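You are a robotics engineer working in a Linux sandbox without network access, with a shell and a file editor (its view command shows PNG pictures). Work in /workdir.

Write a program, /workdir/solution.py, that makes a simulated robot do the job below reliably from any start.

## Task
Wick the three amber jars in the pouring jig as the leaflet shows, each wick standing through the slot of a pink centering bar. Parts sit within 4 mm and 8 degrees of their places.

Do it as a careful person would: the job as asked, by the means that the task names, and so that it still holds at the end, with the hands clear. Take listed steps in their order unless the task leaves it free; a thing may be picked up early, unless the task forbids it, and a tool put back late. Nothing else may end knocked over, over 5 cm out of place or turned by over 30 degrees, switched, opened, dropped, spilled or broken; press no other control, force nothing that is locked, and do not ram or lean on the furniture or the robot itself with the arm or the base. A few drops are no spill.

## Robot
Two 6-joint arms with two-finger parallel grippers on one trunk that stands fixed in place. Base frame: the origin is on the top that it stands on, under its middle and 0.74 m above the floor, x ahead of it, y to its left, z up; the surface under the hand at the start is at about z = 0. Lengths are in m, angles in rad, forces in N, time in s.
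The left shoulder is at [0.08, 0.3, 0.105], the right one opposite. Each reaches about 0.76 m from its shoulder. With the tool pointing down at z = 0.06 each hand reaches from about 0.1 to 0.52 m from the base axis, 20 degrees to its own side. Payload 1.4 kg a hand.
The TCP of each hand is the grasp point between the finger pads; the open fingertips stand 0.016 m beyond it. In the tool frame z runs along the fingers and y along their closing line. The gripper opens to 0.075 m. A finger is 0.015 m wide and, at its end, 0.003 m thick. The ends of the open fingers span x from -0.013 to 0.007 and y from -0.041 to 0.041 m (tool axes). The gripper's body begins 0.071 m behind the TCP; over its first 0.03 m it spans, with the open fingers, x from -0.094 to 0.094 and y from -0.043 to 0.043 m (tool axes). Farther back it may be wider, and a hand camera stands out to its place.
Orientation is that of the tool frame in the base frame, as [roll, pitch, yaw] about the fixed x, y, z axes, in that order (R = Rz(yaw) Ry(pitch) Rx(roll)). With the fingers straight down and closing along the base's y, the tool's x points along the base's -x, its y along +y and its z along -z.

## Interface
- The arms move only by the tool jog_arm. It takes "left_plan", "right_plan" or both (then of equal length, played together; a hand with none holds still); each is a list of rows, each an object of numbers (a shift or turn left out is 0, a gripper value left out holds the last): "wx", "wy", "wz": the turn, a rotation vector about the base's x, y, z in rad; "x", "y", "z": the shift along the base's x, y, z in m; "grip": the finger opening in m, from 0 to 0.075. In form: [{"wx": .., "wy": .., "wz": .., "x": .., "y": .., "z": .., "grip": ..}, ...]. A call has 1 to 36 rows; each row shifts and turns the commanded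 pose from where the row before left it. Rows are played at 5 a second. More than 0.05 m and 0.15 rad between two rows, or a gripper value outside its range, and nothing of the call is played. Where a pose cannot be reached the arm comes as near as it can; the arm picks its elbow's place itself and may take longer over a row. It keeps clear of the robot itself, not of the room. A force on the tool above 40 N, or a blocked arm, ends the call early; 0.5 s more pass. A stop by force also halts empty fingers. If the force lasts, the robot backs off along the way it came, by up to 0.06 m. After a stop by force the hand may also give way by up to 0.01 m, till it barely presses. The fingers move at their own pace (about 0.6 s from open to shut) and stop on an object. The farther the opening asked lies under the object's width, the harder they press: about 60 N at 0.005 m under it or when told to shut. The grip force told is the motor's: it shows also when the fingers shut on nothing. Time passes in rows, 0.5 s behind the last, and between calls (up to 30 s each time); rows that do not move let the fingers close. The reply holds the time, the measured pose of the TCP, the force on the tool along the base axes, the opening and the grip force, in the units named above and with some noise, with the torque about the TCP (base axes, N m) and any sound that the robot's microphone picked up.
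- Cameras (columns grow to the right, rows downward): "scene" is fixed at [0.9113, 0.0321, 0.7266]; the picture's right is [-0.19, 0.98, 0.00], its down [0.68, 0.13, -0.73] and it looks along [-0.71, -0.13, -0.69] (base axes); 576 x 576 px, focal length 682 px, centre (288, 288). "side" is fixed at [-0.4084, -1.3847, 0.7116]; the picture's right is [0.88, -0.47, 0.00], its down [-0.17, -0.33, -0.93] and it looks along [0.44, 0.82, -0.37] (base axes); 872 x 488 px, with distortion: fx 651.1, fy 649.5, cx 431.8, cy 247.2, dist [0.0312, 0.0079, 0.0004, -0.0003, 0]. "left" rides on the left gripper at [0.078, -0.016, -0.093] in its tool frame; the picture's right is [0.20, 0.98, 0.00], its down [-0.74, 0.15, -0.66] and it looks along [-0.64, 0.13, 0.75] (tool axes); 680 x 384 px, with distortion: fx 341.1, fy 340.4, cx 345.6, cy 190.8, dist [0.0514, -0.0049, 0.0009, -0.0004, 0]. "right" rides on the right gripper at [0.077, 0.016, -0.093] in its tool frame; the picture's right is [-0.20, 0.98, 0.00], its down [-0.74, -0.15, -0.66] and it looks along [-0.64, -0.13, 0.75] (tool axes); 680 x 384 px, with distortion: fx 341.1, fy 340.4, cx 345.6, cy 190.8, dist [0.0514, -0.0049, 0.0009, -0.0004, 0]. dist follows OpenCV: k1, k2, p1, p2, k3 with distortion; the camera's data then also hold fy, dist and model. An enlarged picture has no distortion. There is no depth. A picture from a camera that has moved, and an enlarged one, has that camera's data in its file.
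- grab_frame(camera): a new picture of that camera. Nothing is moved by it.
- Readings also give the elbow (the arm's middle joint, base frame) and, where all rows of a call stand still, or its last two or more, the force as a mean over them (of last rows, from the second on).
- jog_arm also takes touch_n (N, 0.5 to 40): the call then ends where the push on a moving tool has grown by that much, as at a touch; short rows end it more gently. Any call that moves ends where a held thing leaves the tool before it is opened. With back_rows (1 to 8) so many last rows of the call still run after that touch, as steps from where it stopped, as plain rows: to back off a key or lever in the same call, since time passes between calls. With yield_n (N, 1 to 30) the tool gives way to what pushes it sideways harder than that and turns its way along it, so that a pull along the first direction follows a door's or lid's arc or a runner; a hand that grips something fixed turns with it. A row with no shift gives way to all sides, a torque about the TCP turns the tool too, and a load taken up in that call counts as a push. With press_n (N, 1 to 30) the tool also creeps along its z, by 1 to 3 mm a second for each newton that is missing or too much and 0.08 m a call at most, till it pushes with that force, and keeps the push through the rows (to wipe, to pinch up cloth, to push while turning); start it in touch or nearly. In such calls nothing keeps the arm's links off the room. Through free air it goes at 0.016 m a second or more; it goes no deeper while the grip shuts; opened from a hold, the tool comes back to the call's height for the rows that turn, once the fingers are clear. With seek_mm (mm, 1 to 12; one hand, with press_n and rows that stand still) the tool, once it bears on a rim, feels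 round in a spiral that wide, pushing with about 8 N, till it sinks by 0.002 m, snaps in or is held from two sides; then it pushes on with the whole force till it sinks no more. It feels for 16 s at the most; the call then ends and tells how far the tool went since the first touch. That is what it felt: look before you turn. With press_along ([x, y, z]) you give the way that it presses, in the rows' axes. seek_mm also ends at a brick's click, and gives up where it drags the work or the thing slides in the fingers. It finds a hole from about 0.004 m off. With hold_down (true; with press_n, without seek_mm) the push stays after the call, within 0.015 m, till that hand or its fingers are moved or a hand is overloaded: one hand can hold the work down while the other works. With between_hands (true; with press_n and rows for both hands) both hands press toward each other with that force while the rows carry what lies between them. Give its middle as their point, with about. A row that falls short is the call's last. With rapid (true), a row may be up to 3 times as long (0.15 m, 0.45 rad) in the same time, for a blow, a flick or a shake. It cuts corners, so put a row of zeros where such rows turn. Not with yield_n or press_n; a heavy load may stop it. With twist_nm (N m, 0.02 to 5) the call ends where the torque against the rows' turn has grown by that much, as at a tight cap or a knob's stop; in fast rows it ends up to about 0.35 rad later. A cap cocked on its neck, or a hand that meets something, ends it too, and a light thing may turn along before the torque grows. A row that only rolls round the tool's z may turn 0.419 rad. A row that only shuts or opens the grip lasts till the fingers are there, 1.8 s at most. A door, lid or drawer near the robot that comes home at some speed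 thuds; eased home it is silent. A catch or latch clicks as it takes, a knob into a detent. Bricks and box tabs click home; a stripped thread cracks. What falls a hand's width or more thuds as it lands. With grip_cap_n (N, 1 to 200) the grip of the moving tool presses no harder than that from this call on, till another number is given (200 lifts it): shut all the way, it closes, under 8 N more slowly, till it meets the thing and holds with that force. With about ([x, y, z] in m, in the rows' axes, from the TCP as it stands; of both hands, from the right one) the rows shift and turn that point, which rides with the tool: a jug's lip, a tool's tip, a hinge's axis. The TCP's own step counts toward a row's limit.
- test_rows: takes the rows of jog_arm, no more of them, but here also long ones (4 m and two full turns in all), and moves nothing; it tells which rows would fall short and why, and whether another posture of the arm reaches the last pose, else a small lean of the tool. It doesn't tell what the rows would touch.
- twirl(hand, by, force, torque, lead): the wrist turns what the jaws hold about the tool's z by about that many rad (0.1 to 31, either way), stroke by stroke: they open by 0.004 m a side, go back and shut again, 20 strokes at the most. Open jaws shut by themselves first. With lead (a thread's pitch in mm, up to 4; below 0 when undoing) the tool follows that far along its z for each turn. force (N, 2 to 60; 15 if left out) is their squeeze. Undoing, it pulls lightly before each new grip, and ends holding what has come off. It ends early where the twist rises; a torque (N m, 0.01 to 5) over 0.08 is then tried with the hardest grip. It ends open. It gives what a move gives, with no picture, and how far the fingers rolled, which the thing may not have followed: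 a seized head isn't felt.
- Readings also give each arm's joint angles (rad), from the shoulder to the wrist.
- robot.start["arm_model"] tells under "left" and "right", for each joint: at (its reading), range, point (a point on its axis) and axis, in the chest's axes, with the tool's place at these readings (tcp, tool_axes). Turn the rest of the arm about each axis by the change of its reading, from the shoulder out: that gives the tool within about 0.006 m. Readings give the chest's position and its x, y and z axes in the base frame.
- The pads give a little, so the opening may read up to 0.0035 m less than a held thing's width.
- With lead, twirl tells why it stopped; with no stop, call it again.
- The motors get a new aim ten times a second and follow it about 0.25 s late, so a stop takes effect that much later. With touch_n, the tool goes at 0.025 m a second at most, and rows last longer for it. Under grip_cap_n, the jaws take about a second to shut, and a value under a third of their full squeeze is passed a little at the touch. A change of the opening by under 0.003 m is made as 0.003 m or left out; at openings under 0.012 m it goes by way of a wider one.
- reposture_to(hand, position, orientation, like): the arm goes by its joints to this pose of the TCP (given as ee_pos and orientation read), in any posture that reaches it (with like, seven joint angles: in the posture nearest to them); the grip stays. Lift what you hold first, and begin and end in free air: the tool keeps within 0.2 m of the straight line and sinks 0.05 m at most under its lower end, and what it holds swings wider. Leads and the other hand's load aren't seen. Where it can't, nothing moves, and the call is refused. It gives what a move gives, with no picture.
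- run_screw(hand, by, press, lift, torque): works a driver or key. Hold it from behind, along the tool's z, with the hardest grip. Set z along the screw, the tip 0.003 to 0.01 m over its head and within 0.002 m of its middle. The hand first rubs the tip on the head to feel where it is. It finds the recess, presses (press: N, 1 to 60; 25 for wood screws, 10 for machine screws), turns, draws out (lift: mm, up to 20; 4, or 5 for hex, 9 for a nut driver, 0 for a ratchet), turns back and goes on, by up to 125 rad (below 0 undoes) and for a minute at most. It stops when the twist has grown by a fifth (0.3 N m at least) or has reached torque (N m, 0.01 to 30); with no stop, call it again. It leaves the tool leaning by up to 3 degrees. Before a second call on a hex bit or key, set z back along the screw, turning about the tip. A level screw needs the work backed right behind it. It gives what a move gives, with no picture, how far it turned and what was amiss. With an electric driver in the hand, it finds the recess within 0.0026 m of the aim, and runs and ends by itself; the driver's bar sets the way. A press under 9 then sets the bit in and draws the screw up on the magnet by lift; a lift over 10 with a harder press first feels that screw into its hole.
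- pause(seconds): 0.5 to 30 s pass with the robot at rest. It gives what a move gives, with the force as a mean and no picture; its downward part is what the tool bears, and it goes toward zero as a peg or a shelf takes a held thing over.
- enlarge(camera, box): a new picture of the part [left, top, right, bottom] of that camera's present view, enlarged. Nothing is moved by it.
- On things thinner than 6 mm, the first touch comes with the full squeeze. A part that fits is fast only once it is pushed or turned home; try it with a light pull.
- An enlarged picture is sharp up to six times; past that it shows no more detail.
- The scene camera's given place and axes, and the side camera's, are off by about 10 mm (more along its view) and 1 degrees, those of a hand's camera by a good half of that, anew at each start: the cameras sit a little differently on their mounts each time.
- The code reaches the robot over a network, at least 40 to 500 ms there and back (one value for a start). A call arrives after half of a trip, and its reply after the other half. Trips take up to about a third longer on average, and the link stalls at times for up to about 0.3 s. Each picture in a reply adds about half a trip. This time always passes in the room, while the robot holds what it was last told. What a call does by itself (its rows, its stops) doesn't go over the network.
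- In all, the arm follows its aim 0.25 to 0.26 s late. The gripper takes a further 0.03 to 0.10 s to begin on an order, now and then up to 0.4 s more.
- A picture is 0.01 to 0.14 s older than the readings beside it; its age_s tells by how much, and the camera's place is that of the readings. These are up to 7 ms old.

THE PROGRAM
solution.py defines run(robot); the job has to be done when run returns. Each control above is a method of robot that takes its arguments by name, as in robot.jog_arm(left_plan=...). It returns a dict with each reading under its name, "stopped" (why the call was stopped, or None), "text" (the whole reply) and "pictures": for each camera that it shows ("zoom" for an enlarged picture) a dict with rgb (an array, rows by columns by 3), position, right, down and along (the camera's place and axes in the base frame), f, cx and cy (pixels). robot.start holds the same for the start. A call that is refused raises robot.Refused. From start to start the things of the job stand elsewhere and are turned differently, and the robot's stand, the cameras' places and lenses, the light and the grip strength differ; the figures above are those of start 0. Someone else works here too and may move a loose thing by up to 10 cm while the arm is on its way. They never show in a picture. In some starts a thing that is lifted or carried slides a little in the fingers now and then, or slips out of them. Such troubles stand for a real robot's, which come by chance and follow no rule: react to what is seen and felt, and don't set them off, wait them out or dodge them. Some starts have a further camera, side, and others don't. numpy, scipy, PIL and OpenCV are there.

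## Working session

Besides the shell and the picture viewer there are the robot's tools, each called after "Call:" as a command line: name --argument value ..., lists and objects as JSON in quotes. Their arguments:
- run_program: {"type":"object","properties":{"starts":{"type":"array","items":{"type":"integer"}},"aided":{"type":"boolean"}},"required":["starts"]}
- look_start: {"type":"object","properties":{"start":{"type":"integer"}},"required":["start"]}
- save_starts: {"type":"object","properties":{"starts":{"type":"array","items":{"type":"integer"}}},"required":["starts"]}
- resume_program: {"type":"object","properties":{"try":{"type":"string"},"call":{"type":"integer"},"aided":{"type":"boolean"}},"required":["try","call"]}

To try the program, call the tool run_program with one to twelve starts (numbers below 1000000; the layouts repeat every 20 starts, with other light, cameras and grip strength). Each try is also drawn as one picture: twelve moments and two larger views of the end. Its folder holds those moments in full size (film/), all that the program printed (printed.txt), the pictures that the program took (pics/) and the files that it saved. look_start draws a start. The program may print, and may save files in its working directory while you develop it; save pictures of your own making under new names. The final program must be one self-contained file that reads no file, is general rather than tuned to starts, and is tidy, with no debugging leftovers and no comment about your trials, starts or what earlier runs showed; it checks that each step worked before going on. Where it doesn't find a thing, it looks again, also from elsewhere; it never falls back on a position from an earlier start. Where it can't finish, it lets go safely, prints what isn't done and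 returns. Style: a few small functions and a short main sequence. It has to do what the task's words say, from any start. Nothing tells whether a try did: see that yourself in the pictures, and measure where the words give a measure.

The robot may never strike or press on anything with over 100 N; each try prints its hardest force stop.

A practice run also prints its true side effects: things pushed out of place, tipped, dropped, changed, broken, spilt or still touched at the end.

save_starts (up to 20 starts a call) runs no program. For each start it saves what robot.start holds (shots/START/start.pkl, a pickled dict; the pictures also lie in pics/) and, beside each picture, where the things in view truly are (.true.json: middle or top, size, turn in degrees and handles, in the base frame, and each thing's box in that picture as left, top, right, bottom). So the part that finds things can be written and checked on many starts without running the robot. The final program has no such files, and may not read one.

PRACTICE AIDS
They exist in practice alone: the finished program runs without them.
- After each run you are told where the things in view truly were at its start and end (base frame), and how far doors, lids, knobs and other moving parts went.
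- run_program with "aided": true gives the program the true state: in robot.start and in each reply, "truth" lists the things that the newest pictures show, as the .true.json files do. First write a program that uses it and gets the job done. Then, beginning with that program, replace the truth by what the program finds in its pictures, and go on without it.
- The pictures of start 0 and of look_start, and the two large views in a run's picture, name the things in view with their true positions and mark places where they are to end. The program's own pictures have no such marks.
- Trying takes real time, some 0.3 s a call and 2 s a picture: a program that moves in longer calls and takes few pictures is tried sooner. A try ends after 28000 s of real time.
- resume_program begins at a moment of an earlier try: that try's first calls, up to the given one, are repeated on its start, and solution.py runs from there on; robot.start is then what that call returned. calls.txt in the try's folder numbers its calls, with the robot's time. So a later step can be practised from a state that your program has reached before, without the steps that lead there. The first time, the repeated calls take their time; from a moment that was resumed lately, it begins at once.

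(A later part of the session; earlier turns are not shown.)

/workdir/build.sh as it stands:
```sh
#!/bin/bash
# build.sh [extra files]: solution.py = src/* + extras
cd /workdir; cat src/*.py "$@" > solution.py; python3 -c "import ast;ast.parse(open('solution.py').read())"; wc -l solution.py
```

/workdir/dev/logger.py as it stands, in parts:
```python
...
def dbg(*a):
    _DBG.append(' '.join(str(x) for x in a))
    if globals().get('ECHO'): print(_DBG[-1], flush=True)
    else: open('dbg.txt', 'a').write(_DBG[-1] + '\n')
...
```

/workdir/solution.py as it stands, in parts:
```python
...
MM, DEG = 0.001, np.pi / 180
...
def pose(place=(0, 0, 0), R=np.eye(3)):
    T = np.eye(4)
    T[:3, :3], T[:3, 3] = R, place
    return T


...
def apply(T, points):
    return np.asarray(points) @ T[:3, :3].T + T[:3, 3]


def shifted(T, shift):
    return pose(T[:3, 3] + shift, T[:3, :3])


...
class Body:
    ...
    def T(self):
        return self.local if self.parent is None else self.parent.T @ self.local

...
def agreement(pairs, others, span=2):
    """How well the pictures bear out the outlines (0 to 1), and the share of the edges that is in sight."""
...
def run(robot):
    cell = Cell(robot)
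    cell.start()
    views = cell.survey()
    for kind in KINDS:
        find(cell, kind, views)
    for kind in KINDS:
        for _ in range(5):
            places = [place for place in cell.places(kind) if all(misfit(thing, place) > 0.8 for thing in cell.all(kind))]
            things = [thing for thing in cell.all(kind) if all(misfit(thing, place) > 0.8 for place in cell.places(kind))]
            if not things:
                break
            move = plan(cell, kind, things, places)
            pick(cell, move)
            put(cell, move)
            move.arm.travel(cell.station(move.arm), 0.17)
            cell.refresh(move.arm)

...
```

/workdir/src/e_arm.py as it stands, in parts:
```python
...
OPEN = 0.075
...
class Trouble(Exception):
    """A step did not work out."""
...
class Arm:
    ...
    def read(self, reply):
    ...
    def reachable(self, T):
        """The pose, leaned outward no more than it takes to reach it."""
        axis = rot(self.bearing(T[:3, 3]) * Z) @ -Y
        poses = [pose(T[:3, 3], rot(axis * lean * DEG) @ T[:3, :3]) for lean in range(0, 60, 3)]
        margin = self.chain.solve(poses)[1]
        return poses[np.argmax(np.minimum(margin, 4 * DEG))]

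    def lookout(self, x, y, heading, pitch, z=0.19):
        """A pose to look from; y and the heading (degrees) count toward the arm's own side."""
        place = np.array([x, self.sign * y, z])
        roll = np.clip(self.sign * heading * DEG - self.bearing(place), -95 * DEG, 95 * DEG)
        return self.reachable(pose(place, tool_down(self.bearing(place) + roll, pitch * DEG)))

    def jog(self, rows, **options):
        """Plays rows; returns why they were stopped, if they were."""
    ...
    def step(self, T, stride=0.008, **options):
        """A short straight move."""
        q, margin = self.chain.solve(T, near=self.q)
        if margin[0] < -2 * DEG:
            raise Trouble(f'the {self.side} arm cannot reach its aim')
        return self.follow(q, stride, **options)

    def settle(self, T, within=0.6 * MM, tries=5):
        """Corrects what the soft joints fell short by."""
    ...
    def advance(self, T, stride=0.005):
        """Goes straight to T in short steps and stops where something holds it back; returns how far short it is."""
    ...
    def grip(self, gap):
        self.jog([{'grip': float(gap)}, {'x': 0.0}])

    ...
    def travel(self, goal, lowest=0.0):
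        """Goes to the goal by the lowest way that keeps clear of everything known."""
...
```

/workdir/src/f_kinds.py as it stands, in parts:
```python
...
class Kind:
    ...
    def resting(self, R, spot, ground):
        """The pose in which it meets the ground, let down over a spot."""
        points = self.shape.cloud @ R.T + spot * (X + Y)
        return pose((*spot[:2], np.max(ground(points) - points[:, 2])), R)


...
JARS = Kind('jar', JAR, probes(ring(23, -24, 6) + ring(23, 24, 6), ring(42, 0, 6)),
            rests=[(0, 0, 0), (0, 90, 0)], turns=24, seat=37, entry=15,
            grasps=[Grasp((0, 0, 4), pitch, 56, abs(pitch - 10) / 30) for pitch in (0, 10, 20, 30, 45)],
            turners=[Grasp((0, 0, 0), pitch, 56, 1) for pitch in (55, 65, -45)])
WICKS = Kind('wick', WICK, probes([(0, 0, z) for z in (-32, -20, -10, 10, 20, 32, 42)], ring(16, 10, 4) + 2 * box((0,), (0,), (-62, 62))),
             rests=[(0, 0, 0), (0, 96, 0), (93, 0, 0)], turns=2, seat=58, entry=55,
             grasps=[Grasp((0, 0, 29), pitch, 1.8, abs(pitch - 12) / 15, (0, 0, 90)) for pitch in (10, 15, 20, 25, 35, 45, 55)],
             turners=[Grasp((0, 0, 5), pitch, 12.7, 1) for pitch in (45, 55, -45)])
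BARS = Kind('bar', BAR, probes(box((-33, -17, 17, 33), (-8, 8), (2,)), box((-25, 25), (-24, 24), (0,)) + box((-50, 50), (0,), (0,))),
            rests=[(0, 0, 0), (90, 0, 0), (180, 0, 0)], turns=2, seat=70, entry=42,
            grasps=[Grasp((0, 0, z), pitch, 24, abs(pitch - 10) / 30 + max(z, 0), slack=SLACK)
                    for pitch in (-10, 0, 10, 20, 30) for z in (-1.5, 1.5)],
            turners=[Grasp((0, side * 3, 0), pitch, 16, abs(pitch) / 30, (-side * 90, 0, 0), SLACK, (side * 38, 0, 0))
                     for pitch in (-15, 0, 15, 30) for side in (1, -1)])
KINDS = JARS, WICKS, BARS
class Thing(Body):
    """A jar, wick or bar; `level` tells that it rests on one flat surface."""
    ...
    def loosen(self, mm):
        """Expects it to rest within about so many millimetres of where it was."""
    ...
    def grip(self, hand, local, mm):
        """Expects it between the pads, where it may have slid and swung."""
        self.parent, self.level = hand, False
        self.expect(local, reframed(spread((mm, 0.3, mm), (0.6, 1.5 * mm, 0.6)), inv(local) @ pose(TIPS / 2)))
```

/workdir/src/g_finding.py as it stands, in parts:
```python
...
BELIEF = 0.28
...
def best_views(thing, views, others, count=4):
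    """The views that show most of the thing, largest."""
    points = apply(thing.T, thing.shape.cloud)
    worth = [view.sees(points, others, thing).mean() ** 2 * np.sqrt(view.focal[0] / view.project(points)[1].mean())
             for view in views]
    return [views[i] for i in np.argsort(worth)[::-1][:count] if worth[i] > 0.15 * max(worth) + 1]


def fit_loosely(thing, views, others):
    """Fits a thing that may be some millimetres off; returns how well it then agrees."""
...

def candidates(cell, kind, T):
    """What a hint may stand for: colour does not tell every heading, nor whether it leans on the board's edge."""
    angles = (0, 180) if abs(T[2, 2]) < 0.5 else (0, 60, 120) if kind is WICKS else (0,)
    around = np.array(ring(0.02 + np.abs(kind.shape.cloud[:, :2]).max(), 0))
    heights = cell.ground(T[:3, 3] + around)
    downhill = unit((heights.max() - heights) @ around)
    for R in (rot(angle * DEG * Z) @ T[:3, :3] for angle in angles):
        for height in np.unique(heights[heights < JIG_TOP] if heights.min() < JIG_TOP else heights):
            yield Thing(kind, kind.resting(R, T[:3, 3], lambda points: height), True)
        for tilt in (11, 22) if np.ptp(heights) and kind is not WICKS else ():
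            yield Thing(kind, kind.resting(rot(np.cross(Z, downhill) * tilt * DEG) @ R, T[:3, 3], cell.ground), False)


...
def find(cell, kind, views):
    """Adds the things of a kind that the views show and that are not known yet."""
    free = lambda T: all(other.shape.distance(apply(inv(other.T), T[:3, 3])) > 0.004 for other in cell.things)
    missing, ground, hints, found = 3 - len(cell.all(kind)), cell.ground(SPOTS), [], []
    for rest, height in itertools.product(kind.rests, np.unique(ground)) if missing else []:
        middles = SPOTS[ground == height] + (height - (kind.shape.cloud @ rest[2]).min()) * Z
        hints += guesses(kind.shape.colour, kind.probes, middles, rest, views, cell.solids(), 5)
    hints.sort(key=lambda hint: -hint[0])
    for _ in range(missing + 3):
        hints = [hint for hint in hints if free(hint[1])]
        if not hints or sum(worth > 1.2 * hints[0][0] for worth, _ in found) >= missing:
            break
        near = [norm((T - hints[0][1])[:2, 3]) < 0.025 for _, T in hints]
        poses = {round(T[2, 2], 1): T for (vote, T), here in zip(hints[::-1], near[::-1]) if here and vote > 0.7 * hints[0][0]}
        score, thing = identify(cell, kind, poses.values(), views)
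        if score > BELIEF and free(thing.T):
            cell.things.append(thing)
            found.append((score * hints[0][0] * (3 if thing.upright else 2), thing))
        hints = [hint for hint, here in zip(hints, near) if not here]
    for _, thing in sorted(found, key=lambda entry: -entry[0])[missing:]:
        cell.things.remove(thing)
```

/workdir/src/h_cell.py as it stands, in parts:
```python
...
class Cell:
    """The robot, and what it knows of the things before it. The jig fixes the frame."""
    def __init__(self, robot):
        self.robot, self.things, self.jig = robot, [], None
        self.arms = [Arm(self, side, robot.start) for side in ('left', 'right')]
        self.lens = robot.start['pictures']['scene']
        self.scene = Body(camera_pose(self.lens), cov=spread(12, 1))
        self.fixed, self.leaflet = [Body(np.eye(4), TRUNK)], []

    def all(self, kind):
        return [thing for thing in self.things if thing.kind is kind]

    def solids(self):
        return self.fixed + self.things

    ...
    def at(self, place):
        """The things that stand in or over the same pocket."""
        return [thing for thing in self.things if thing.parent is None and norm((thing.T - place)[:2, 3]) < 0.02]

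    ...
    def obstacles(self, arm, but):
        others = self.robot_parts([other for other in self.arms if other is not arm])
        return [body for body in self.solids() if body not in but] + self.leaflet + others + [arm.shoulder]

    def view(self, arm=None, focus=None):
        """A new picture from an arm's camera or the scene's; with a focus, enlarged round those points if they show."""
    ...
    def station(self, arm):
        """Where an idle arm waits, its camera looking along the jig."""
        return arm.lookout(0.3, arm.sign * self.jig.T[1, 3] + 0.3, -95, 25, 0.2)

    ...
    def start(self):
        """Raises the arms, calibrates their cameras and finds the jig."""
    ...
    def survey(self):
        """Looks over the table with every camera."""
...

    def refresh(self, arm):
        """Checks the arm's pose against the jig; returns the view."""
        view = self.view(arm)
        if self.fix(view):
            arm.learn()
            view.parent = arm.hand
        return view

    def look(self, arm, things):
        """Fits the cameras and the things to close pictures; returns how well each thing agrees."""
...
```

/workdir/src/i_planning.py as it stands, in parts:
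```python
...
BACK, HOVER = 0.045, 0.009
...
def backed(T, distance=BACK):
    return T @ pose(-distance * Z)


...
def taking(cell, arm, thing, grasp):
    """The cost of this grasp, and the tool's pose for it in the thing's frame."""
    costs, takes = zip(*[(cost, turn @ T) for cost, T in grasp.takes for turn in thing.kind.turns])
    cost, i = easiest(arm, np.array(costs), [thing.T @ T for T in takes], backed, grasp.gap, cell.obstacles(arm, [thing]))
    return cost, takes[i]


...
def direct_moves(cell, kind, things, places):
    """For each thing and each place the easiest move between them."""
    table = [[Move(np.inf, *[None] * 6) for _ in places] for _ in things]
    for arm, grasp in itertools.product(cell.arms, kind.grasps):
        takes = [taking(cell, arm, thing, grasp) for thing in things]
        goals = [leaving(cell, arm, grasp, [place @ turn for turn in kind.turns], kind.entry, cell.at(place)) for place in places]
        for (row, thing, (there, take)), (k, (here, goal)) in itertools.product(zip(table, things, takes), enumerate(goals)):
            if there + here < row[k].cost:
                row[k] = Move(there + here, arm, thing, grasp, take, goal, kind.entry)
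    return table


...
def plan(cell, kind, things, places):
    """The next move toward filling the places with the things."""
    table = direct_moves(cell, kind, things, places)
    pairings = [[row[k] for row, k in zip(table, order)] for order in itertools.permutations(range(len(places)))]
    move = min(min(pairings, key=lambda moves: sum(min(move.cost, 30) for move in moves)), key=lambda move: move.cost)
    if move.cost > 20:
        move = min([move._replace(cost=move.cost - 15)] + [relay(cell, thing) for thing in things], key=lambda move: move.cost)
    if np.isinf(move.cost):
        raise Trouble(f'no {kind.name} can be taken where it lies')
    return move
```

```bash
cd /workdir; python3 - <<'E'
s=open('src/h_cell.py').read()
s=s.replace("return arm.lookout(0.3, arm.sign * self.jig.T[1, 3] + 0.3, -95, 25, 0.2)","return arm.lookout(self.jig.T[0, 3] + 0.09, arm.sign * self.jig.T[1, 3] + 0.28, -70, 35, 0.17)")
s=s.replace("self.robot, self.things, self.jig = robot, [], None","self.robot, self.things, self.doubted, self.jig = robot, [], [], None")
s=s.replace('''    def refresh(self, arm):''','''    def park(self, arm):
        """Sends the arm to its station, unless it is there."""
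        if norm((arm.hand.T - self.station(arm))[:3, 3]) > 0.02:
            arm.travel(self.station(arm), 0.15)
            arm.grip(OPEN)
            self.refresh(arm)

    def refresh(self, arm):''')
open('src/h_cell.py','w').write(s)

s=open('src/f_kinds.py').read()
s=s.replace("seat=37, entry=15","seat=36, entry=16")
s=s.replace("(0.6, 1.5 * mm, 0.6)","(0.6, 1.2 * mm, 0.6)")
open('src/f_kinds.py','w').write(s)

s=open('src/g_finding.py').read()
s=s.replace('''    missing, ground, hints, found = 3''','''    for place in cell.places(kind):
        if len(cell.all(kind)) < 3 and sum(thing.kind is not kind for thing in cell.at(place)) == len(cell.at(place)) >= KINDS.index(kind):
            thing = Thing(kind, place, True)
            if fit_loosely(thing, views, cell.solids()) > BELIEF + 0.05:
                cell.things.append(thing)
    missing, ground, hints, found = 3''')
s=s.replace('''def candidates(''','''def absent(thing, views, others):
    """Whether the views look at where the thing was, and do not show it."""
    score, share = agreement([(view, thing) for view in best_views(thing, views, others)], others, 3)
    return score < 0.12 and share > 0.6


def candidates(''')
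open('src/g_finding.py','w').write(s)

s=open('src/i_planning.py').read()
s=s.replace("backed, grasp.gap, cell.obstacles(arm, [thing]))","backed, grasp.gap,\n                      cell.obstacles(arm, cell.at(thing.T)))")
s=s.replace("            if there + here < row[k].cost:","            if there + here < row[k].cost and all(other is thing or other.kind is not kind for other in cell.at(goal)):")
s=s.replace("for order in itertools.permutations(range(len(places)))]","for order in itertools.permutations(range(len(places)))]")
open('src/i_planning.py','w').write(s)
E
cat > src/j_handling.py <<'E'
# ---------------------------------------------------------------- handling

def misfit(thing, place):
    """How far a thing is from a place, as a share of what is allowed."""
    off = inv(place) @ thing.T
    turn = 0 if thing.kind is JARS else np.arcsin(min(1, abs(off[1, 0])))
    return max(norm(off[:3, 3]) / 0.004, max(np.arccos(min(1, off[2, 2])), turn) / (8 * DEG))


def pending(cell, kind):
    """The things of a kind that are not in a place, and the places that lack one."""
    things, places = cell.all(kind), cell.places(kind)
    return ([thing for thing in things if all(misfit(thing, place) > 0.75 for place in places)],
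            [place for place in places if all(misfit(thing, place) > 0.75 for thing in things)])


def take_stock(cell, thorough):
    """Looks for the things that are not accounted for: first from near, then all over the table."""
    if len(cell.things) < 9 and not thorough:
        views = [cell.refresh(arm) for arm in cell.arms]
        for arm in cell.arms:
            views += cell.park(arm)
        views.append(cell.view())
        for kind in KINDS:
            find(cell, kind, views)
    if len(cell.things) < 9:
        views = cell.survey()
        for kind in KINDS:
            find(cell, kind, views)


def sight(cell, arm, thing, mm, least=BELIEF):
    """Measures a resting thing anew."""
    thing.loosen(mm)
    if cell.look(arm, [thing])[0] < least:
        cell.things.remove(thing)
        cell.doubted.append(thing.T[:3, 3])
        raise Trouble(f'a {thing.kind.name} is not where it was')


def approach(cell, move):
    """Brings the open fingers over the part, and looks whether all still lies where it did."""
    arm, thing = move.arm, move.thing
    arm.grip(move.grasp.gap)
    arm.travel(backed(thing.T @ move.take), 0.13)
    views = [cell.refresh(arm), cell.view()]
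    gone = [other for other in cell.things if absent(other, views, cell.solids())]
    if gone:
        cell.things = [other for other in cell.things if other not in gone]
        raise Trouble(f'a {gone[0].kind.name} has been moved')
    sight(cell, arm, thing, 4, BELIEF if any(norm(spot - thing.T[:3, 3]) < 0.015 for spot in cell.doubted) else 0.42)


def pick(cell, move):
    arm, thing, grasp = move.arm, move.thing, move.grasp
    arm.settle(backed(thing.T @ move.take, BACK - 0.008), 1.5 * MM)
    sight(cell, arm, thing, 2)
    if arm.advance(thing.T @ move.take, 0.008) > 0.004:
        raise Trouble(f'the fingers met something beside a {thing.kind.name}')
    arm.grip(0)
    if abs(arm.gap - grasp.width + 0.001) > 0.005:
        raise Trouble(f'the fingers did not get the {thing.kind.name}')
    arm.load, thing.grasp = thing, grasp
    thing.grip(arm.hand, inv(grasp.T), 3)


def line_up(cell, move):
    """Holds the part just over its goal, a bar over the wick's tip; returns that pose."""
    arm, thing = move.arm, move.thing
    below = cell.at(move.goal) if move.entry else []
    over = shifted(move.goal, (move.entry + HOVER) * Z)
    arm.travel(shifted(over, 0.003 * Z) @ inv(thing.local))
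    cell.refresh(arm)
    for mm in (3, 1.5, 1, 1):
        thing.grip(arm.hand, thing.local, mm)
        for other in below:
            other.loosen(1)
        if cell.look(arm, [thing] + below)[0] < BELIEF:
            raise Trouble(f'the {thing.kind.name} does not show between the fingers')
        for wick in set(below) & set(cell.all(WICKS)):
            over[:2, 3] = apply(wick.T, 0.046 * Z)[:2]
        if mm < 3 and norm((over - thing.T)[:2, 3]) < 1.2 * MM:
            break
        arm.settle(over @ inv(thing.local))
    return over


def put(cell, move):
    arm, thing = move.arm, move.thing
    for _ in range(3):
        over = line_up(cell, move)
        if thing.kind is BARS and move.entry:
            arm.advance(shifted(over, -0.02 * Z) @ inv(thing.local))
        if arm.advance(move.goal @ inv(thing.local)) < 0.004:
            break
        arm.step(shifted(arm.hand.T, (over - thing.T)[2, 3] * Z))
    else:
        raise Trouble(f'the {thing.kind.name} does not go down')
    let_go(arm)
    if not move.entry:
        thing.local = thing.kind.resting(move.goal[:3, :3] @ move.grasp.down[:3, :3].T, thing.T[:3, 3], cell.ground)
    thing.level = True
    sight(cell, arm, thing, 2 if move.entry else 7)


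def let_go(arm):
    """Opens the fingers a little and draws them back."""
    thing, arm.load = arm.load, None
    if thing:
        thing.loosen(2)
    arm.grip(min(OPEN, arm.gap + 0.012))
    arm.step(backed(arm.hand.T, 0.012))
    arm.step(arm.reachable(backed(arm.hand.T, BACK - 0.012)), 0.012)


def recover(cell, move):
    """Leaves the hand empty and clear after a step that went wrong."""
    arm, thing = move.arm, move.arm.load
    if thing:
        cell.things.remove(thing)
    if thing or arm.gap < move.grasp.gap - 0.003 and move.thing.grasp is None:
        let_go(arm)


E
cat > src/k_main.py <<'E'
# ---------------------------------------------------------------- the job

def run(robot):
    cell = Cell(robot)
    cell.start()
    take_stock(cell, True)
    failures = 0
    for _ in range(24):
        kind = next((kind for kind in KINDS if pending(cell, kind)[1]), None)
        if kind is None or failures > 4:
            break
        move = None
        try:
            move = plan(cell, kind, *pending(cell, kind))
            for arm in set(cell.arms) - {move.arm}:
                cell.park(arm)
            approach(cell, move)
            pick(cell, move)
            put(cell, move)
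            cell.park(move.arm)
            failures = 0
        except Trouble as trouble:
            failures += 1
            if move:
                recover(cell, move)
            take_stock(cell, failures > 1)
    for arm in cell.arms:
        cell.park(arm)
E
python3 - <<'E'
s=open('/workdir/src/h_cell.py').read()
s=s.replace('''        """Sends the arm to its station, unless it is there."""
        if norm((arm.hand.T - self.station(arm))[:3, 3]) > 0.02:
            arm.travel(self.station(arm), 0.15)
            arm.grip(OPEN)
            self.refresh(arm)
''','''        """Sends the arm to its station, unless it is there; returns the views that this gave."""
        if norm((arm.hand.T - self.station(arm))[:3, 3]) < 0.02:
            return []
        arm.travel(self.station(arm), 0.15)
        arm.grip(OPEN)
        return [self.refresh(arm)]
''')
open('/workdir/src/h_cell.py','w').write(s)
s=open('/workdir/src/e_arm.py').read()
s=s.replace('''        self.jog([{'grip': float(gap)}, {'x': 0.0}])''','''        if gap == 0 or abs(gap - self.gap) > 0.002:
            self.jog([{'grip': float(gap)}, {'x': 0.0}])''')
open('/workdir/src/e_arm.py','w').write(s)
s=open('/workdir/src/i_planning.py').read()
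s=s.replace('''    table = direct_moves(cell, kind, things, places)
''','''    if not things:
        raise Trouble(f'a {kind.name} is not to be seen')
    table = direct_moves(cell, kind, things, places)
''')
open('/workdir/src/i_planning.py','w').write(s)
E
./build.sh dev/logger.py dev/recorder.py; python3 -m pyflakes solution.py 2>/dev/null | head
```

```text
1443 solution.py
```

Call:
run_program --starts '[2,6,9]' --aided true

```text
start 2: the program ran to its end; ended at 375 s after 116 calls; force stops 0; side effects: none; picture: runs/010_start2/film.png
truly, at the start (base frame, m): amber jar middle [0.285, 0.18, 0.042], turned -90.0 degrees; wooden wick middle [0.395, 0.015, 0.058], turned -82.0 degrees; centering bar middle [0.252, -0.304, 0.008], turned 0.0 degrees; amber jar middle [0.391, 0.121, 0.042], turned 41.0 degrees; wooden wick middle [0.395, -0.045, 0.058], turned -100.0 degrees; centering bar middle [0.242, -0.223, 0.02], turned 106.0 degrees; amber jar middle [0.476, 0.134, 0.042], turned -1.0 degrees; wooden wick middle [0.395, -0.105, 0.058], turned -87.0 degrees; centering bar middle [0.478, -0.242, 0.02], turned 62.0 degrees; yellow tea towel middle [0.363, -0.442, 0.008], its own corners [[0.211, -0.397, 0.001], [0.213, -0.528, 0.001], [0.258, -0.487, 0.006], [0.424, -0.334, 0.001]], 35% lying open; wicking board middle [0.355, -0.02, 0.01], turned -90.0 degrees; pouring jig middle [0.28, -0.02, 0.023], turned -90.0 degrees; leaflet middle [0.628, -0.031, 0.133], turned -89.0 degrees
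truly, at the end (base frame, m): amber jar middle [0.285, 0.18, 0.042], turned -90.0 degrees; wooden wick middle [0.395, 0.015, 0.058], turned -82.0 degrees; centering bar middle [0.252, -0.304, 0.008], turned 0.0 degrees; amber jar middle [0.391, 0.121, 0.042], turned 41.0 degrees; wooden wick middle [0.395, -0.045, 0.058], turned -100.0 degrees; centering bar middle [0.242, -0.223, 0.02], turned 106.0 degrees; amber jar middle [0.476, 0.134, 0.042], turned -1.0 degrees; wooden wick middle [0.395, -0.105, 0.058], turned -87.0 degrees; centering bar middle [0.478, -0.242, 0.02], turned 62.0 degrees; yellow tea towel middle [0.363, -0.442, 0.008], its own corners [[0.211, -0.397, 0.001], [0.213, -0.528, 0.001], [0.258, -0.487, 0.006], [0.424, -0.334, 0.001]], 35% lying open; wicking board middle [0.355, -0.02, 0.01], turned -90.0 degrees; pouring jig middle [0.28, -0.02, 0.023], turned -90.0 degrees; leaflet middle [0.628, -0.031, 0.133], turned -89.0 degrees
cpu 71 s, calls 116, pictures 64

start 6: the program ran to its end; ended at 203 s after 101 calls; force stops 0; side effects: none; picture: runs/010_start6/film.png
truly, at the start (base frame, m): amber jar middle [0.299, 0.211, 0.03], turned 106.0 degrees; wooden wick middle [0.345, -0.035, 0.058], turned -82.0 degrees; centering bar middle [0.275, -0.282, 0.02], turned -119.0 degrees; amber jar middle [0.412, 0.07, 0.042], turned 21.0 degrees; wooden wick middle [0.345, -0.095, 0.058], turned -100.0 degrees; centering bar middle [0.176, -0.335, 0.015], turned -60.0 degrees; amber jar middle [0.426, -0.052, 0.042], turned -9.0 degrees; wooden wick middle [0.345, -0.155, 0.058], turned -87.0 degrees; centering bar middle [0.409, -0.33, 0.017], turned 66.0 degrees; yellow tea towel middle [0.313, -0.492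, 0.008], its own corners [[0.161, -0.447, 0.001], [0.163, -0.578, 0.001], [0.208, -0.537, 0.006], [0.374, -0.384, 0.001]], 35% lying open; wicking board middle [0.305, -0.07, 0.01], turned -90.0 degrees; leaflet middle [0.575, -0.07, 0.133], turned -90.0 degrees; pouring jig middle [0.23, -0.07, 0.023], turned -90.0 degrees
truly, at the end (base frame, m): amber jar middle [0.23, -0.07, 0.048], turned 73.0 degrees; wooden wick middle [0.345, -0.035, 0.058], turned -82.0 degrees; centering bar middle [0.275, -0.282, 0.02], turned -119.0 degrees; amber jar middle [0.412, 0.07, 0.042], turned 21.0 degrees; wooden wick middle [0.345, -0.095, 0.058], turned -100.0 degrees; centering bar middle [0.176, -0.335, 0.015], turned -60.0 degrees; amber jar middle [0.401, -0.028, 0.042], turned -15.0 degrees; wooden wick middle [0.345, -0.155, 0.058], turned -87.0 degrees; centering bar middle [0.409, -0.33, 0.017], turned 66.0 degrees; pouring jig middle [0.23, -0.07, 0.023], turned -90.0 degrees; leaflet middle [0.575, -0.07, 0.133], turned -90.0 degrees; wicking board middle [0.305, -0.07, 0.01], turned -90.0 degrees
Traceback (most recent call last):
  File "solution.py", line 1320, in run
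    put(cell, move)
    ~~~^^^^^^^^^^^^
  File "solution.py", line 1268, in put
    over = line_up(cell, move)
  File "solution.py", line 1249, in line_up
    arm.travel(shifted(over, 0.003 * Z) @ inv(thing.local))
    ~~~~~~~~~~^^^^^^^^^^^^^^^^^^^^^^^^^^^^^^^^^^^^^^^^^^^^^
  File "solution.py", line 690, in travel
    if self.follow(best[1]):
       ~~~~~~~~~~~^^^^^^^^^
  File "solution.py", line 621, in follow
    return self.jog([row for a, b in zip(poses, poses[1:]) for row in rows_between(a, b, stride)], **options)
           ~~~~~~~~^^^^^^^^^^^^^^^^^^^^^^^^^^^^^^^^^^^^^^^^^^^^^^^^^^^^^^^^^^^^^^^^^^^^^^^^^^^^^^^^^^^^^^^^^^
  File "solution.py", line 1359, in <lambda>
    new = lambda *a, **k: f(old, *a, **k)
                          ~^^^^^^^^^^^^^^
  File "solution.py", line 1387, in _
    r = old(arm, *a, **k)
  File "solution.py", line 615, in jog
    raise Trouble(f'the {self.load.kind.name} slipped out of the fingers')
<run_path>.Trouble: the jar slipped out of the fingers

During handling of the above exception, another exception occurred:

Traceback (most recent call last):
  File "solution.py", line 1439, in run
    try: _run(rec)
         ~~~~^^^^^
  File "solution.py", line 1327, in run
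    take_stock(cell, failures > 1)
    ~~~~~~~~~~^^^^^^^^^^^^^^^^^^^^
  File "solution.py", line 1204, in take_stock
    views = cell.survey()
  File "solution.py", line 1045, in survey
    arm.travel(T, 0.17)
    ~~~~~~~~~~^^^^^^^^^
  File "solution.py", line 689, in travel
    raise Trouble(f'the {self.side} arm finds no free way')
<run_path>.Trouble: the left arm finds no free way
cpu 46 s, calls 101, pictures 46

start 9: the program ran to its end; ended at 520 s after 459 calls; force stops 0; side effects: none; picture: runs/010_start9/film.png
truly, at the start (base frame, m): amber jar middle [0.266, 0.229, 0.042], turned -90.0 degrees; wooden wick middle [0.345, 0.015, 0.058], turned -82.0 degrees; centering bar middle [0.23, -0.22, 0.02], turned -87.0 degrees; amber jar middle [0.327, 0.112, 0.042], turned -120.0 degrees; wooden wick middle [0.345, -0.045, 0.058], turned -100.0 degrees; centering bar middle [0.169, -0.225, 0.02], turned 105.0 degrees; amber jar middle [0.327, -0.18, 0.042], turned 103.0 degrees; wooden wick middle [0.345, -0.105, 0.058], turned -87.0 degrees; centering bar middle [0.386, -0.056, 0.02], turned -95.0 degrees; yellow tea towel middle [0.313, -0.442, 0.008], its own corners [[0.161, -0.397, 0.001], [0.163, -0.528, 0.001], [0.208, -0.487, 0.006], [0.374, -0.334, 0.001]], 35% lying open; wicking board middle [0.305, -0.02, 0.01], turned -90.0 degrees; leaflet middle [0.581, -0.026, 0.133], turned -89.0 degrees; pouring jig middle [0.23, -0.02, 0.023], turned -90.0 degrees
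truly, at the end (base frame, m): amber jar middle [0.229, -0.02, 0.048], turned -122.0 degrees; wooden wick middle [0.229, 0.068, 0.069], turned -93.0 degrees; centering bar middle [0.229, -0.02, 0.081], turned -88.0 degrees; amber jar middle [0.23, 0.069, 0.048], turned -139.0 degrees; wooden wick middle [0.231, -0.108, 0.069], turned -89.0 degrees; centering bar middle [0.23, -0.108, 0.081], turned 90.0 degrees; amber jar middle [0.23, -0.108, 0.048], turned 106.0 degrees; wooden wick middle [0.23, -0.02, 0.069], turned -90.0 degrees; centering bar middle [0.229, 0.069, 0.081], turned -92.0 degrees; yellow tea towel middle [0.313, -0.442, 0.008], its own corners [[0.161, -0.397, 0.001], [0.163, -0.528, 0.001], [0.208, -0.487, 0.006], [0.374, -0.334, 0.001]], 35% lying open; wicking board middle [0.305, -0.02, 0.01], turned -90.0 degrees; pouring jig middle [0.23, -0.02, 0.023], turned -90.0 degrees; leaflet middle [0.581, -0.026, 0.133], turned -89.0 degrees
cpu 72 s, calls 459, pictures 170
```

```bash
cd /workdir
grep -v "grip\|settle" runs/010_start2/dbg.txt | sed -n '9,50p' | cut -c1-170; echo; grep -v "settle" runs/010_start6/dbg.txt | sed -n '13,70p' | cut -c1-170
```

```text
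#28 FIND jar 0 -> 3 err(0.4 0.3 0.1 t1/0 z42) err(0.1 0.6 0.4 t1/0 z42) err(0.9 0.4 0.9 t0/0 z42)
#28 FIND wick 0 -> 3 err(0.3 0.4 0.2 y-3 t0/0 z58) err(0.4 0.2 -0.6 y0 t0/0 z58) err(0.3 0.2 0.1 y2 t0/0 z58)
#28 FIND bar 0 -> 3 err(0.3 -0.1 -0.0 y0 t1/0 z20) err(-0.1 -0.2 -0.1 y0 t1/0 z20) err(-0.2 -0.2 -0.2 y0 t1/0 z8)
#28 PLAN left jar [282. 150.  42.] -> [278. -50.  48.]  g1 cost 0.7
#30   fix True [-0.5 -0.2 0.9|0.2 -0.1 -0.2]
TROUBLE a wick has been moved
#32   fix True [0.1 0.0 0.2|0.0 -0.0 -0.0]
#33   fix True [0.1 -0.2 -0.1|0.1 0.0 0.0]
#35   fix True [0.2 -0.1 -0.3|0.0 -0.0 0.0]
#36 FIND wick 2 -> 3 FAR(464 -409 7)
#36 PLAN left jar [282. 150.  42.] -> [278. -50.  48.]  g1 cost 0.7
#38   fix True [-0.2 -0.0 0.4|0.1 0.0 -0.1]
TROUBLE a wick has been moved
#41   fix True [0.3 -0.5 -0.4|-0.1 0.1 0.1]
#43   fix True [-0.3 -0.1 0.1|-0.1 0.0 0.1]
#45   fix False [0.0 0.0 0.0|-0.0 -0.0 -0.0]
#47   fix True [0.2 0.1 -0.2|-0.1 0.0 0.0]
#49   fix True [-0.3 -0.8 -0.0|-0.0 -0.0 0.1]
#51   fix True [-0.3 -0.1 -0.3|0.1 0.0 -0.0]
#53   fix True [0.8 0.3 0.4|-0.0 0.2 -0.1]
#55   fix True [-0.2 -0.2 -0.4|-0.0 -0.1 -0.1]
#56 FIND wick 2 -> 3 err(0.3 0.3 -0.6 y-1 t0/0 z58)
#56 PLAN left jar [282. 150.  42.] -> [278. -50.  48.]  g1 cost 0.7
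#58   fix True [-0.1 -0.5 -0.0|0.1 -0.0 0.0]
TROUBLE a wick has been moved
#61   fix True [-0.0 0.2 -0.2|-0.1 0.0 -0.0]
#63   fix True [-0.7 -0.2 0.5|-0.0 0.1 0.1]
#65   fix False [0.0 0.0 0.0|0.0 -0.0 -0.0]
#67   fix True [0.0 -0.1 -0.3|0.1 0.0 0.0]
#69   fix True [-0.1 -0.4 0.0|0.0 -0.1 0.1]
#71   fix True [-0.2 0.0 0.0|-0.0 0.0 -0.0]
#73   fix True [0.1 0.2 0.1|-0.0 0.0 -0.0]
#75   fix True [-0.2 0.3 -0.2|-0.0 0.0 -0.0]
#76 FIND wick 2 -> 3 err(0.3 0.3 -0.4 y-1 t0/0 z58)
#76 PLAN left jar [282. 150.  42.] -> [278. -50.  48.]  g1 cost 0.7
#78   fix True [0.6 -0.4 0.6|-0.0 0.1 0.1]
TROUBLE a wick has been moved
#81   fix True [-0.3 0.5 -0.2|-0.1 -0.0 -0.1]
#83   fix True [-0.3 0.0 -0.2|-0.1 0.1 0.1]
#85   fix False [0.0 0.0 0.0|-0.0 -0.0 -0.0]
#87   fix True [-0.2 0.1 -0.2|-0.0 -0.0 -0.0]
#89   fix True [-0.0 -0.1 -0.3|-0.0 0.1 0.1]

#28 FIND jar 0 -> 3 err(0.5 -0.4 0.5 t1/0 z42) err(0.9 -0.2 0.9 t1/0 z42) err(0.5 1.0 0.3 t1/0 z30)
#28 FIND wick 0 -> 3 err(0.3 0.2 -0.1 y0 t0/0 z58) err(0.4 0.2 -0.2 y-3 t0/0 z58) err(0.5 -0.4 0.7 y0 t0/0 z58)
#28 FIND bar 0 -> 3 err(1.8 -1.8 -2.1 y-0 t1/0 z20) err(4.1 -2.8 -2.9 y-1 t20/21 z17) err(-0.6 -2.6 -0.6 y-1 t18/19 z15)
#28 PLAN left jar [305. 215.  30.] -> [234. -67.  48.]  g1 cost 0.7
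#28   grip 75.0 -> 74.9 [-0.0 0.0 0.0|-0.0 0.0 0.0]
#30   fix True [-0.2 -0.9 0.3|0.2 -0.0 -0.0]
#31   look hand [0.5 0.1 -0.3|0.1 0.2 -0.0] | jar 0.61 err(0.1 0.2 0.8 t0/0 z30) d[-0.9 -0.2 0.5|-0.1 0.3 -0.0]
#34   look hand [0.1 0.6 -0.5|0.1 0.1 0.0] | jar 0.60 err(-0.1 0.1 0.9 t0/0 z30) d[-0.3 0.1 0.1|-0.2 0.2 -0.0]
#36 #41   advance short -0.0 [0.4 0.6 0.0|-0.1 -0.2 -0.0]
#42   grip 0.0 -> 54.6 [-0.1 -0.3 0.0|-0.0 0.1 -0.0]
#44   fix True [0.1 0.4 0.0|-0.1 0.0 0.1]
#44   look hand [0.2 0.0 -0.4|-0.0 0.0 -0.0] | jar 0.59 err(0.1 0.1 0.5 t0/1 z77) held[-0.1 -0.1 -0.6|-0.1 -0.2 0.0]
#52   look hand [0.3 -0.4 0.4|-0.0 0.0 0.0] | jar 0.57 err(0.1 -0.0 1.2 t0/1 z71) held[-0.1 -0.1 -0.4|-0.1 -0.2 0.1]
#55 #61   advance short 0.5 [0.4 -0.1 -0.5|0.1 -0.1 0.0]
#62   grip 66.6 -> 66.7 [-0.0 0.2 0.5|0.0 0.1 0.1]
#64   look hand [0.0 0.8 0.5|-0.1 0.0 -0.1] | jar 0.82 err(-0.5 0.6 0.2 t1/0 z48) d[-0.3 -0.1 -0.3|0.0 0.5 -0.0]
#69   grip 75.0 -> 74.5 [-0.1 0.3 -0.2|-0.0 -0.2 0.1]
#70   fix True [-0.3 -0.2 0.3|0.1 -0.0 0.1]
#70 PLAN right jar [430. -50.  43.] -> [ 233. -155.   48.]  g1 cost 0.7
#70   grip 75.0 -> 74.9 [0.0 -0.0 0.0|-0.0 -0.0 0.0]
#72   fix False [0.0 -0.0 -0.0|-0.0 0.0 0.0]
TROUBLE a jar has been moved
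#74   fix True [-0.1 0.1 0.1|-0.1 -0.1 -0.0]
#75   fix False [0.0 -0.0 -0.0|-0.0 0.0 0.0]
#76   grip 75.0 -> 74.9 [-0.0 0.0 -0.0|-0.0 0.0 0.0]
#77   fix True [0.2 0.1 0.2|0.1 -0.0 -0.1]
#78 FIND jar 2 -> 3 err(-0.2 -0.4 0.1 t0/0 z42)
#78 PLAN right jar [409. -28.  42.] -> [ 233. -155.   48.]  g1 cost 0.7
#78   grip 75.0 -> 74.9 [-0.0 -0.0 -0.0|-0.0 -0.0 -0.0]
#80   fix False [-0.0 0.0 0.0|0.0 -0.0 -0.0]
#81   look hand [1.5 -1.1 -1.7|-0.1 -0.0 0.1] | jar 0.58 err(1.0 -1.5 0.3 t1/0 z42) d[0.3 -1.6 0.3|1.2 0.7 -0.0]
#86   look hand [-0.9 -0.3 -0.5|-0.0 -0.2 0.0] | jar 0.56 err(1.0 -1.8 0.3 t1/0 z42) d[-0.2 -0.3 -0.0|1.2 0.8 -0.0]
#89 #94   advance short -0.8 [0.5 -0.2 0.8|0.1 0.1 -0.1]
#95   grip 0.0 -> 55.0 [0.2 -0.1 0.1|-0.3 0.0 0.2]
TROUBLE the jar slipped out of the fingers
#97   grip 12.0 -> 12.1 [0.1 -0.2 -0.4|0.0 -0.0 0.1]
#101   fix True [0.9 0.1 1.0|-0.2 0.2 0.0]
TROUBLE the left arm finds no free way
```

```bash
cd /workdir; sed -n '/PLAN.*wick/,$p' runs/010_start9/dbg.txt | cut -c1-260 | awk '/PLAN/{n++} n==1||n==4' ; grep -c . runs/010_start9/dbg.txt; grep "TROUBLE\|STOP" runs/010_start9/dbg.txt
```

```text
#160 PLAN right wick [347. -36.  58.] -> [232. -99.  70.]  g1 cost 1.2
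#161   grip 20.8 -> 20.7 [-0.6 -0.8 -0.4|-0.0 0.0 0.2]
#163   fix True [-0.3 -0.2 -0.1|-0.1 0.1 0.1]
#164   look hand [-0.0 -0.2 -0.4|-0.1 0.1 -0.0] | wick 0.88 err(0.3 -0.0 0.2 y-1 t0/0 z58) d[-0.1 0.0 0.2|-0.3 -0.0 0.5]
#166 #167   settle [-0.1 0.5 -0.5|0.0 0.2 0.2]
#167   look hand [0.3 0.1 -0.3|0.0 0.1 -0.0] | wick 0.88 err(0.7 -1.4 -0.2 y-1 t0/0 z58) d[-1.3 -0.6 -0.4|-0.1 -0.0 0.1]
#169 #174   advance short -0.1 [-0.2 -0.2 0.1|0.3 0.3 0.1]
#175   grip 0.0 -> 0.7 [0.0 -0.1 1.8|-0.2 -0.2 -0.2]
#177   fix True [-0.4 -0.3 -0.2|0.0 -0.0 0.1]
#177   look hand [0.0 -0.1 -0.1|0.0 0.1 0.0] | wick 0.88 err(-0.6 0.2 1.3 y-1 t0/0 z139) held[0.6 0.1 -3.4|0.1 -0.3 0.7] | jar 0.63 err(-0.5 0.3 0.3 t0/0 z48) d[-0.2 0.3 0.8|-0.2 0.2 0.0]
#179 #180   settle [0.0 -0.1 -0.4|-0.1 0.2 0.2]
#180   look hand [0.3 0.5 -0.2|-0.0 0.0 -0.1] | wick 0.85 err(0.3 -0.4 0.8 y-1 t0/0 z134) held[0.8 0.1 -3.8|0.1 -0.4 0.9] | jar 0.63 err(-0.5 -0.1 0.2 t0/0 z48) d[-0.3 -0.2 -0.1|-0.0 0.2 0.0]
#182 #195   advance short -0.4 [0.5 -0.1 0.2|0.1 -0.2 -0.2]
#196   grip 12.7 -> 12.6 [-0.3 0.3 0.3|0.1 0.1 0.0]
#198   look hand [-0.4 -0.2 0.1|0.0 -0.0 0.0] | wick 0.79 err(-0.3 -0.5 0.3 y0 t0/0 z69) d[0.3 1.0 -0.4|0.0 -0.2 1.1]
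#202   grip 75.0 -> 75.0 [-1.2 -0.4 0.2|-0.1 0.0 -0.2]
#203   fix True [0.5 -0.4 -0.3|0.1 -0.1 -0.0]
#302 PLAN right wick [236. -11.  69.] -> [232. -11.  70.]  g2 cost 1.7
#303   grip 20.8 -> 20.7 [-0.3 0.2 -0.3|-0.1 -0.0 -0.1]
#306   fix True [-0.2 -0.2 0.4|0.1 -0.0 0.1]
#307   look hand [-0.0 -0.1 0.1|0.0 -0.0 0.0] | wick 0.39 err(4.1 0.2 0.4 y-8 t0/0 z69) d[-0.8 0.1 0.2|-0.0 0.1 -7.4]
TROUBLE a wick is not where it was
#310   fix False [-0.0 0.0 0.0|0.0 -0.0 -0.0]
#311   fix True [0.0 0.0 0.0|0.0 -0.0 0.0]
#314   grip 75.0 -> 74.3 [-0.3 0.6 0.2|-0.0 0.0 -0.0]
#315   fix True [0.1 -0.2 -0.2|0.0 -0.0 -0.1]
#316 FIND wick 2 -> 3 err(0.4 -0.4 0.3 y-1 t1/0 z69)
183
TROUBLE a wick is not where it was
```

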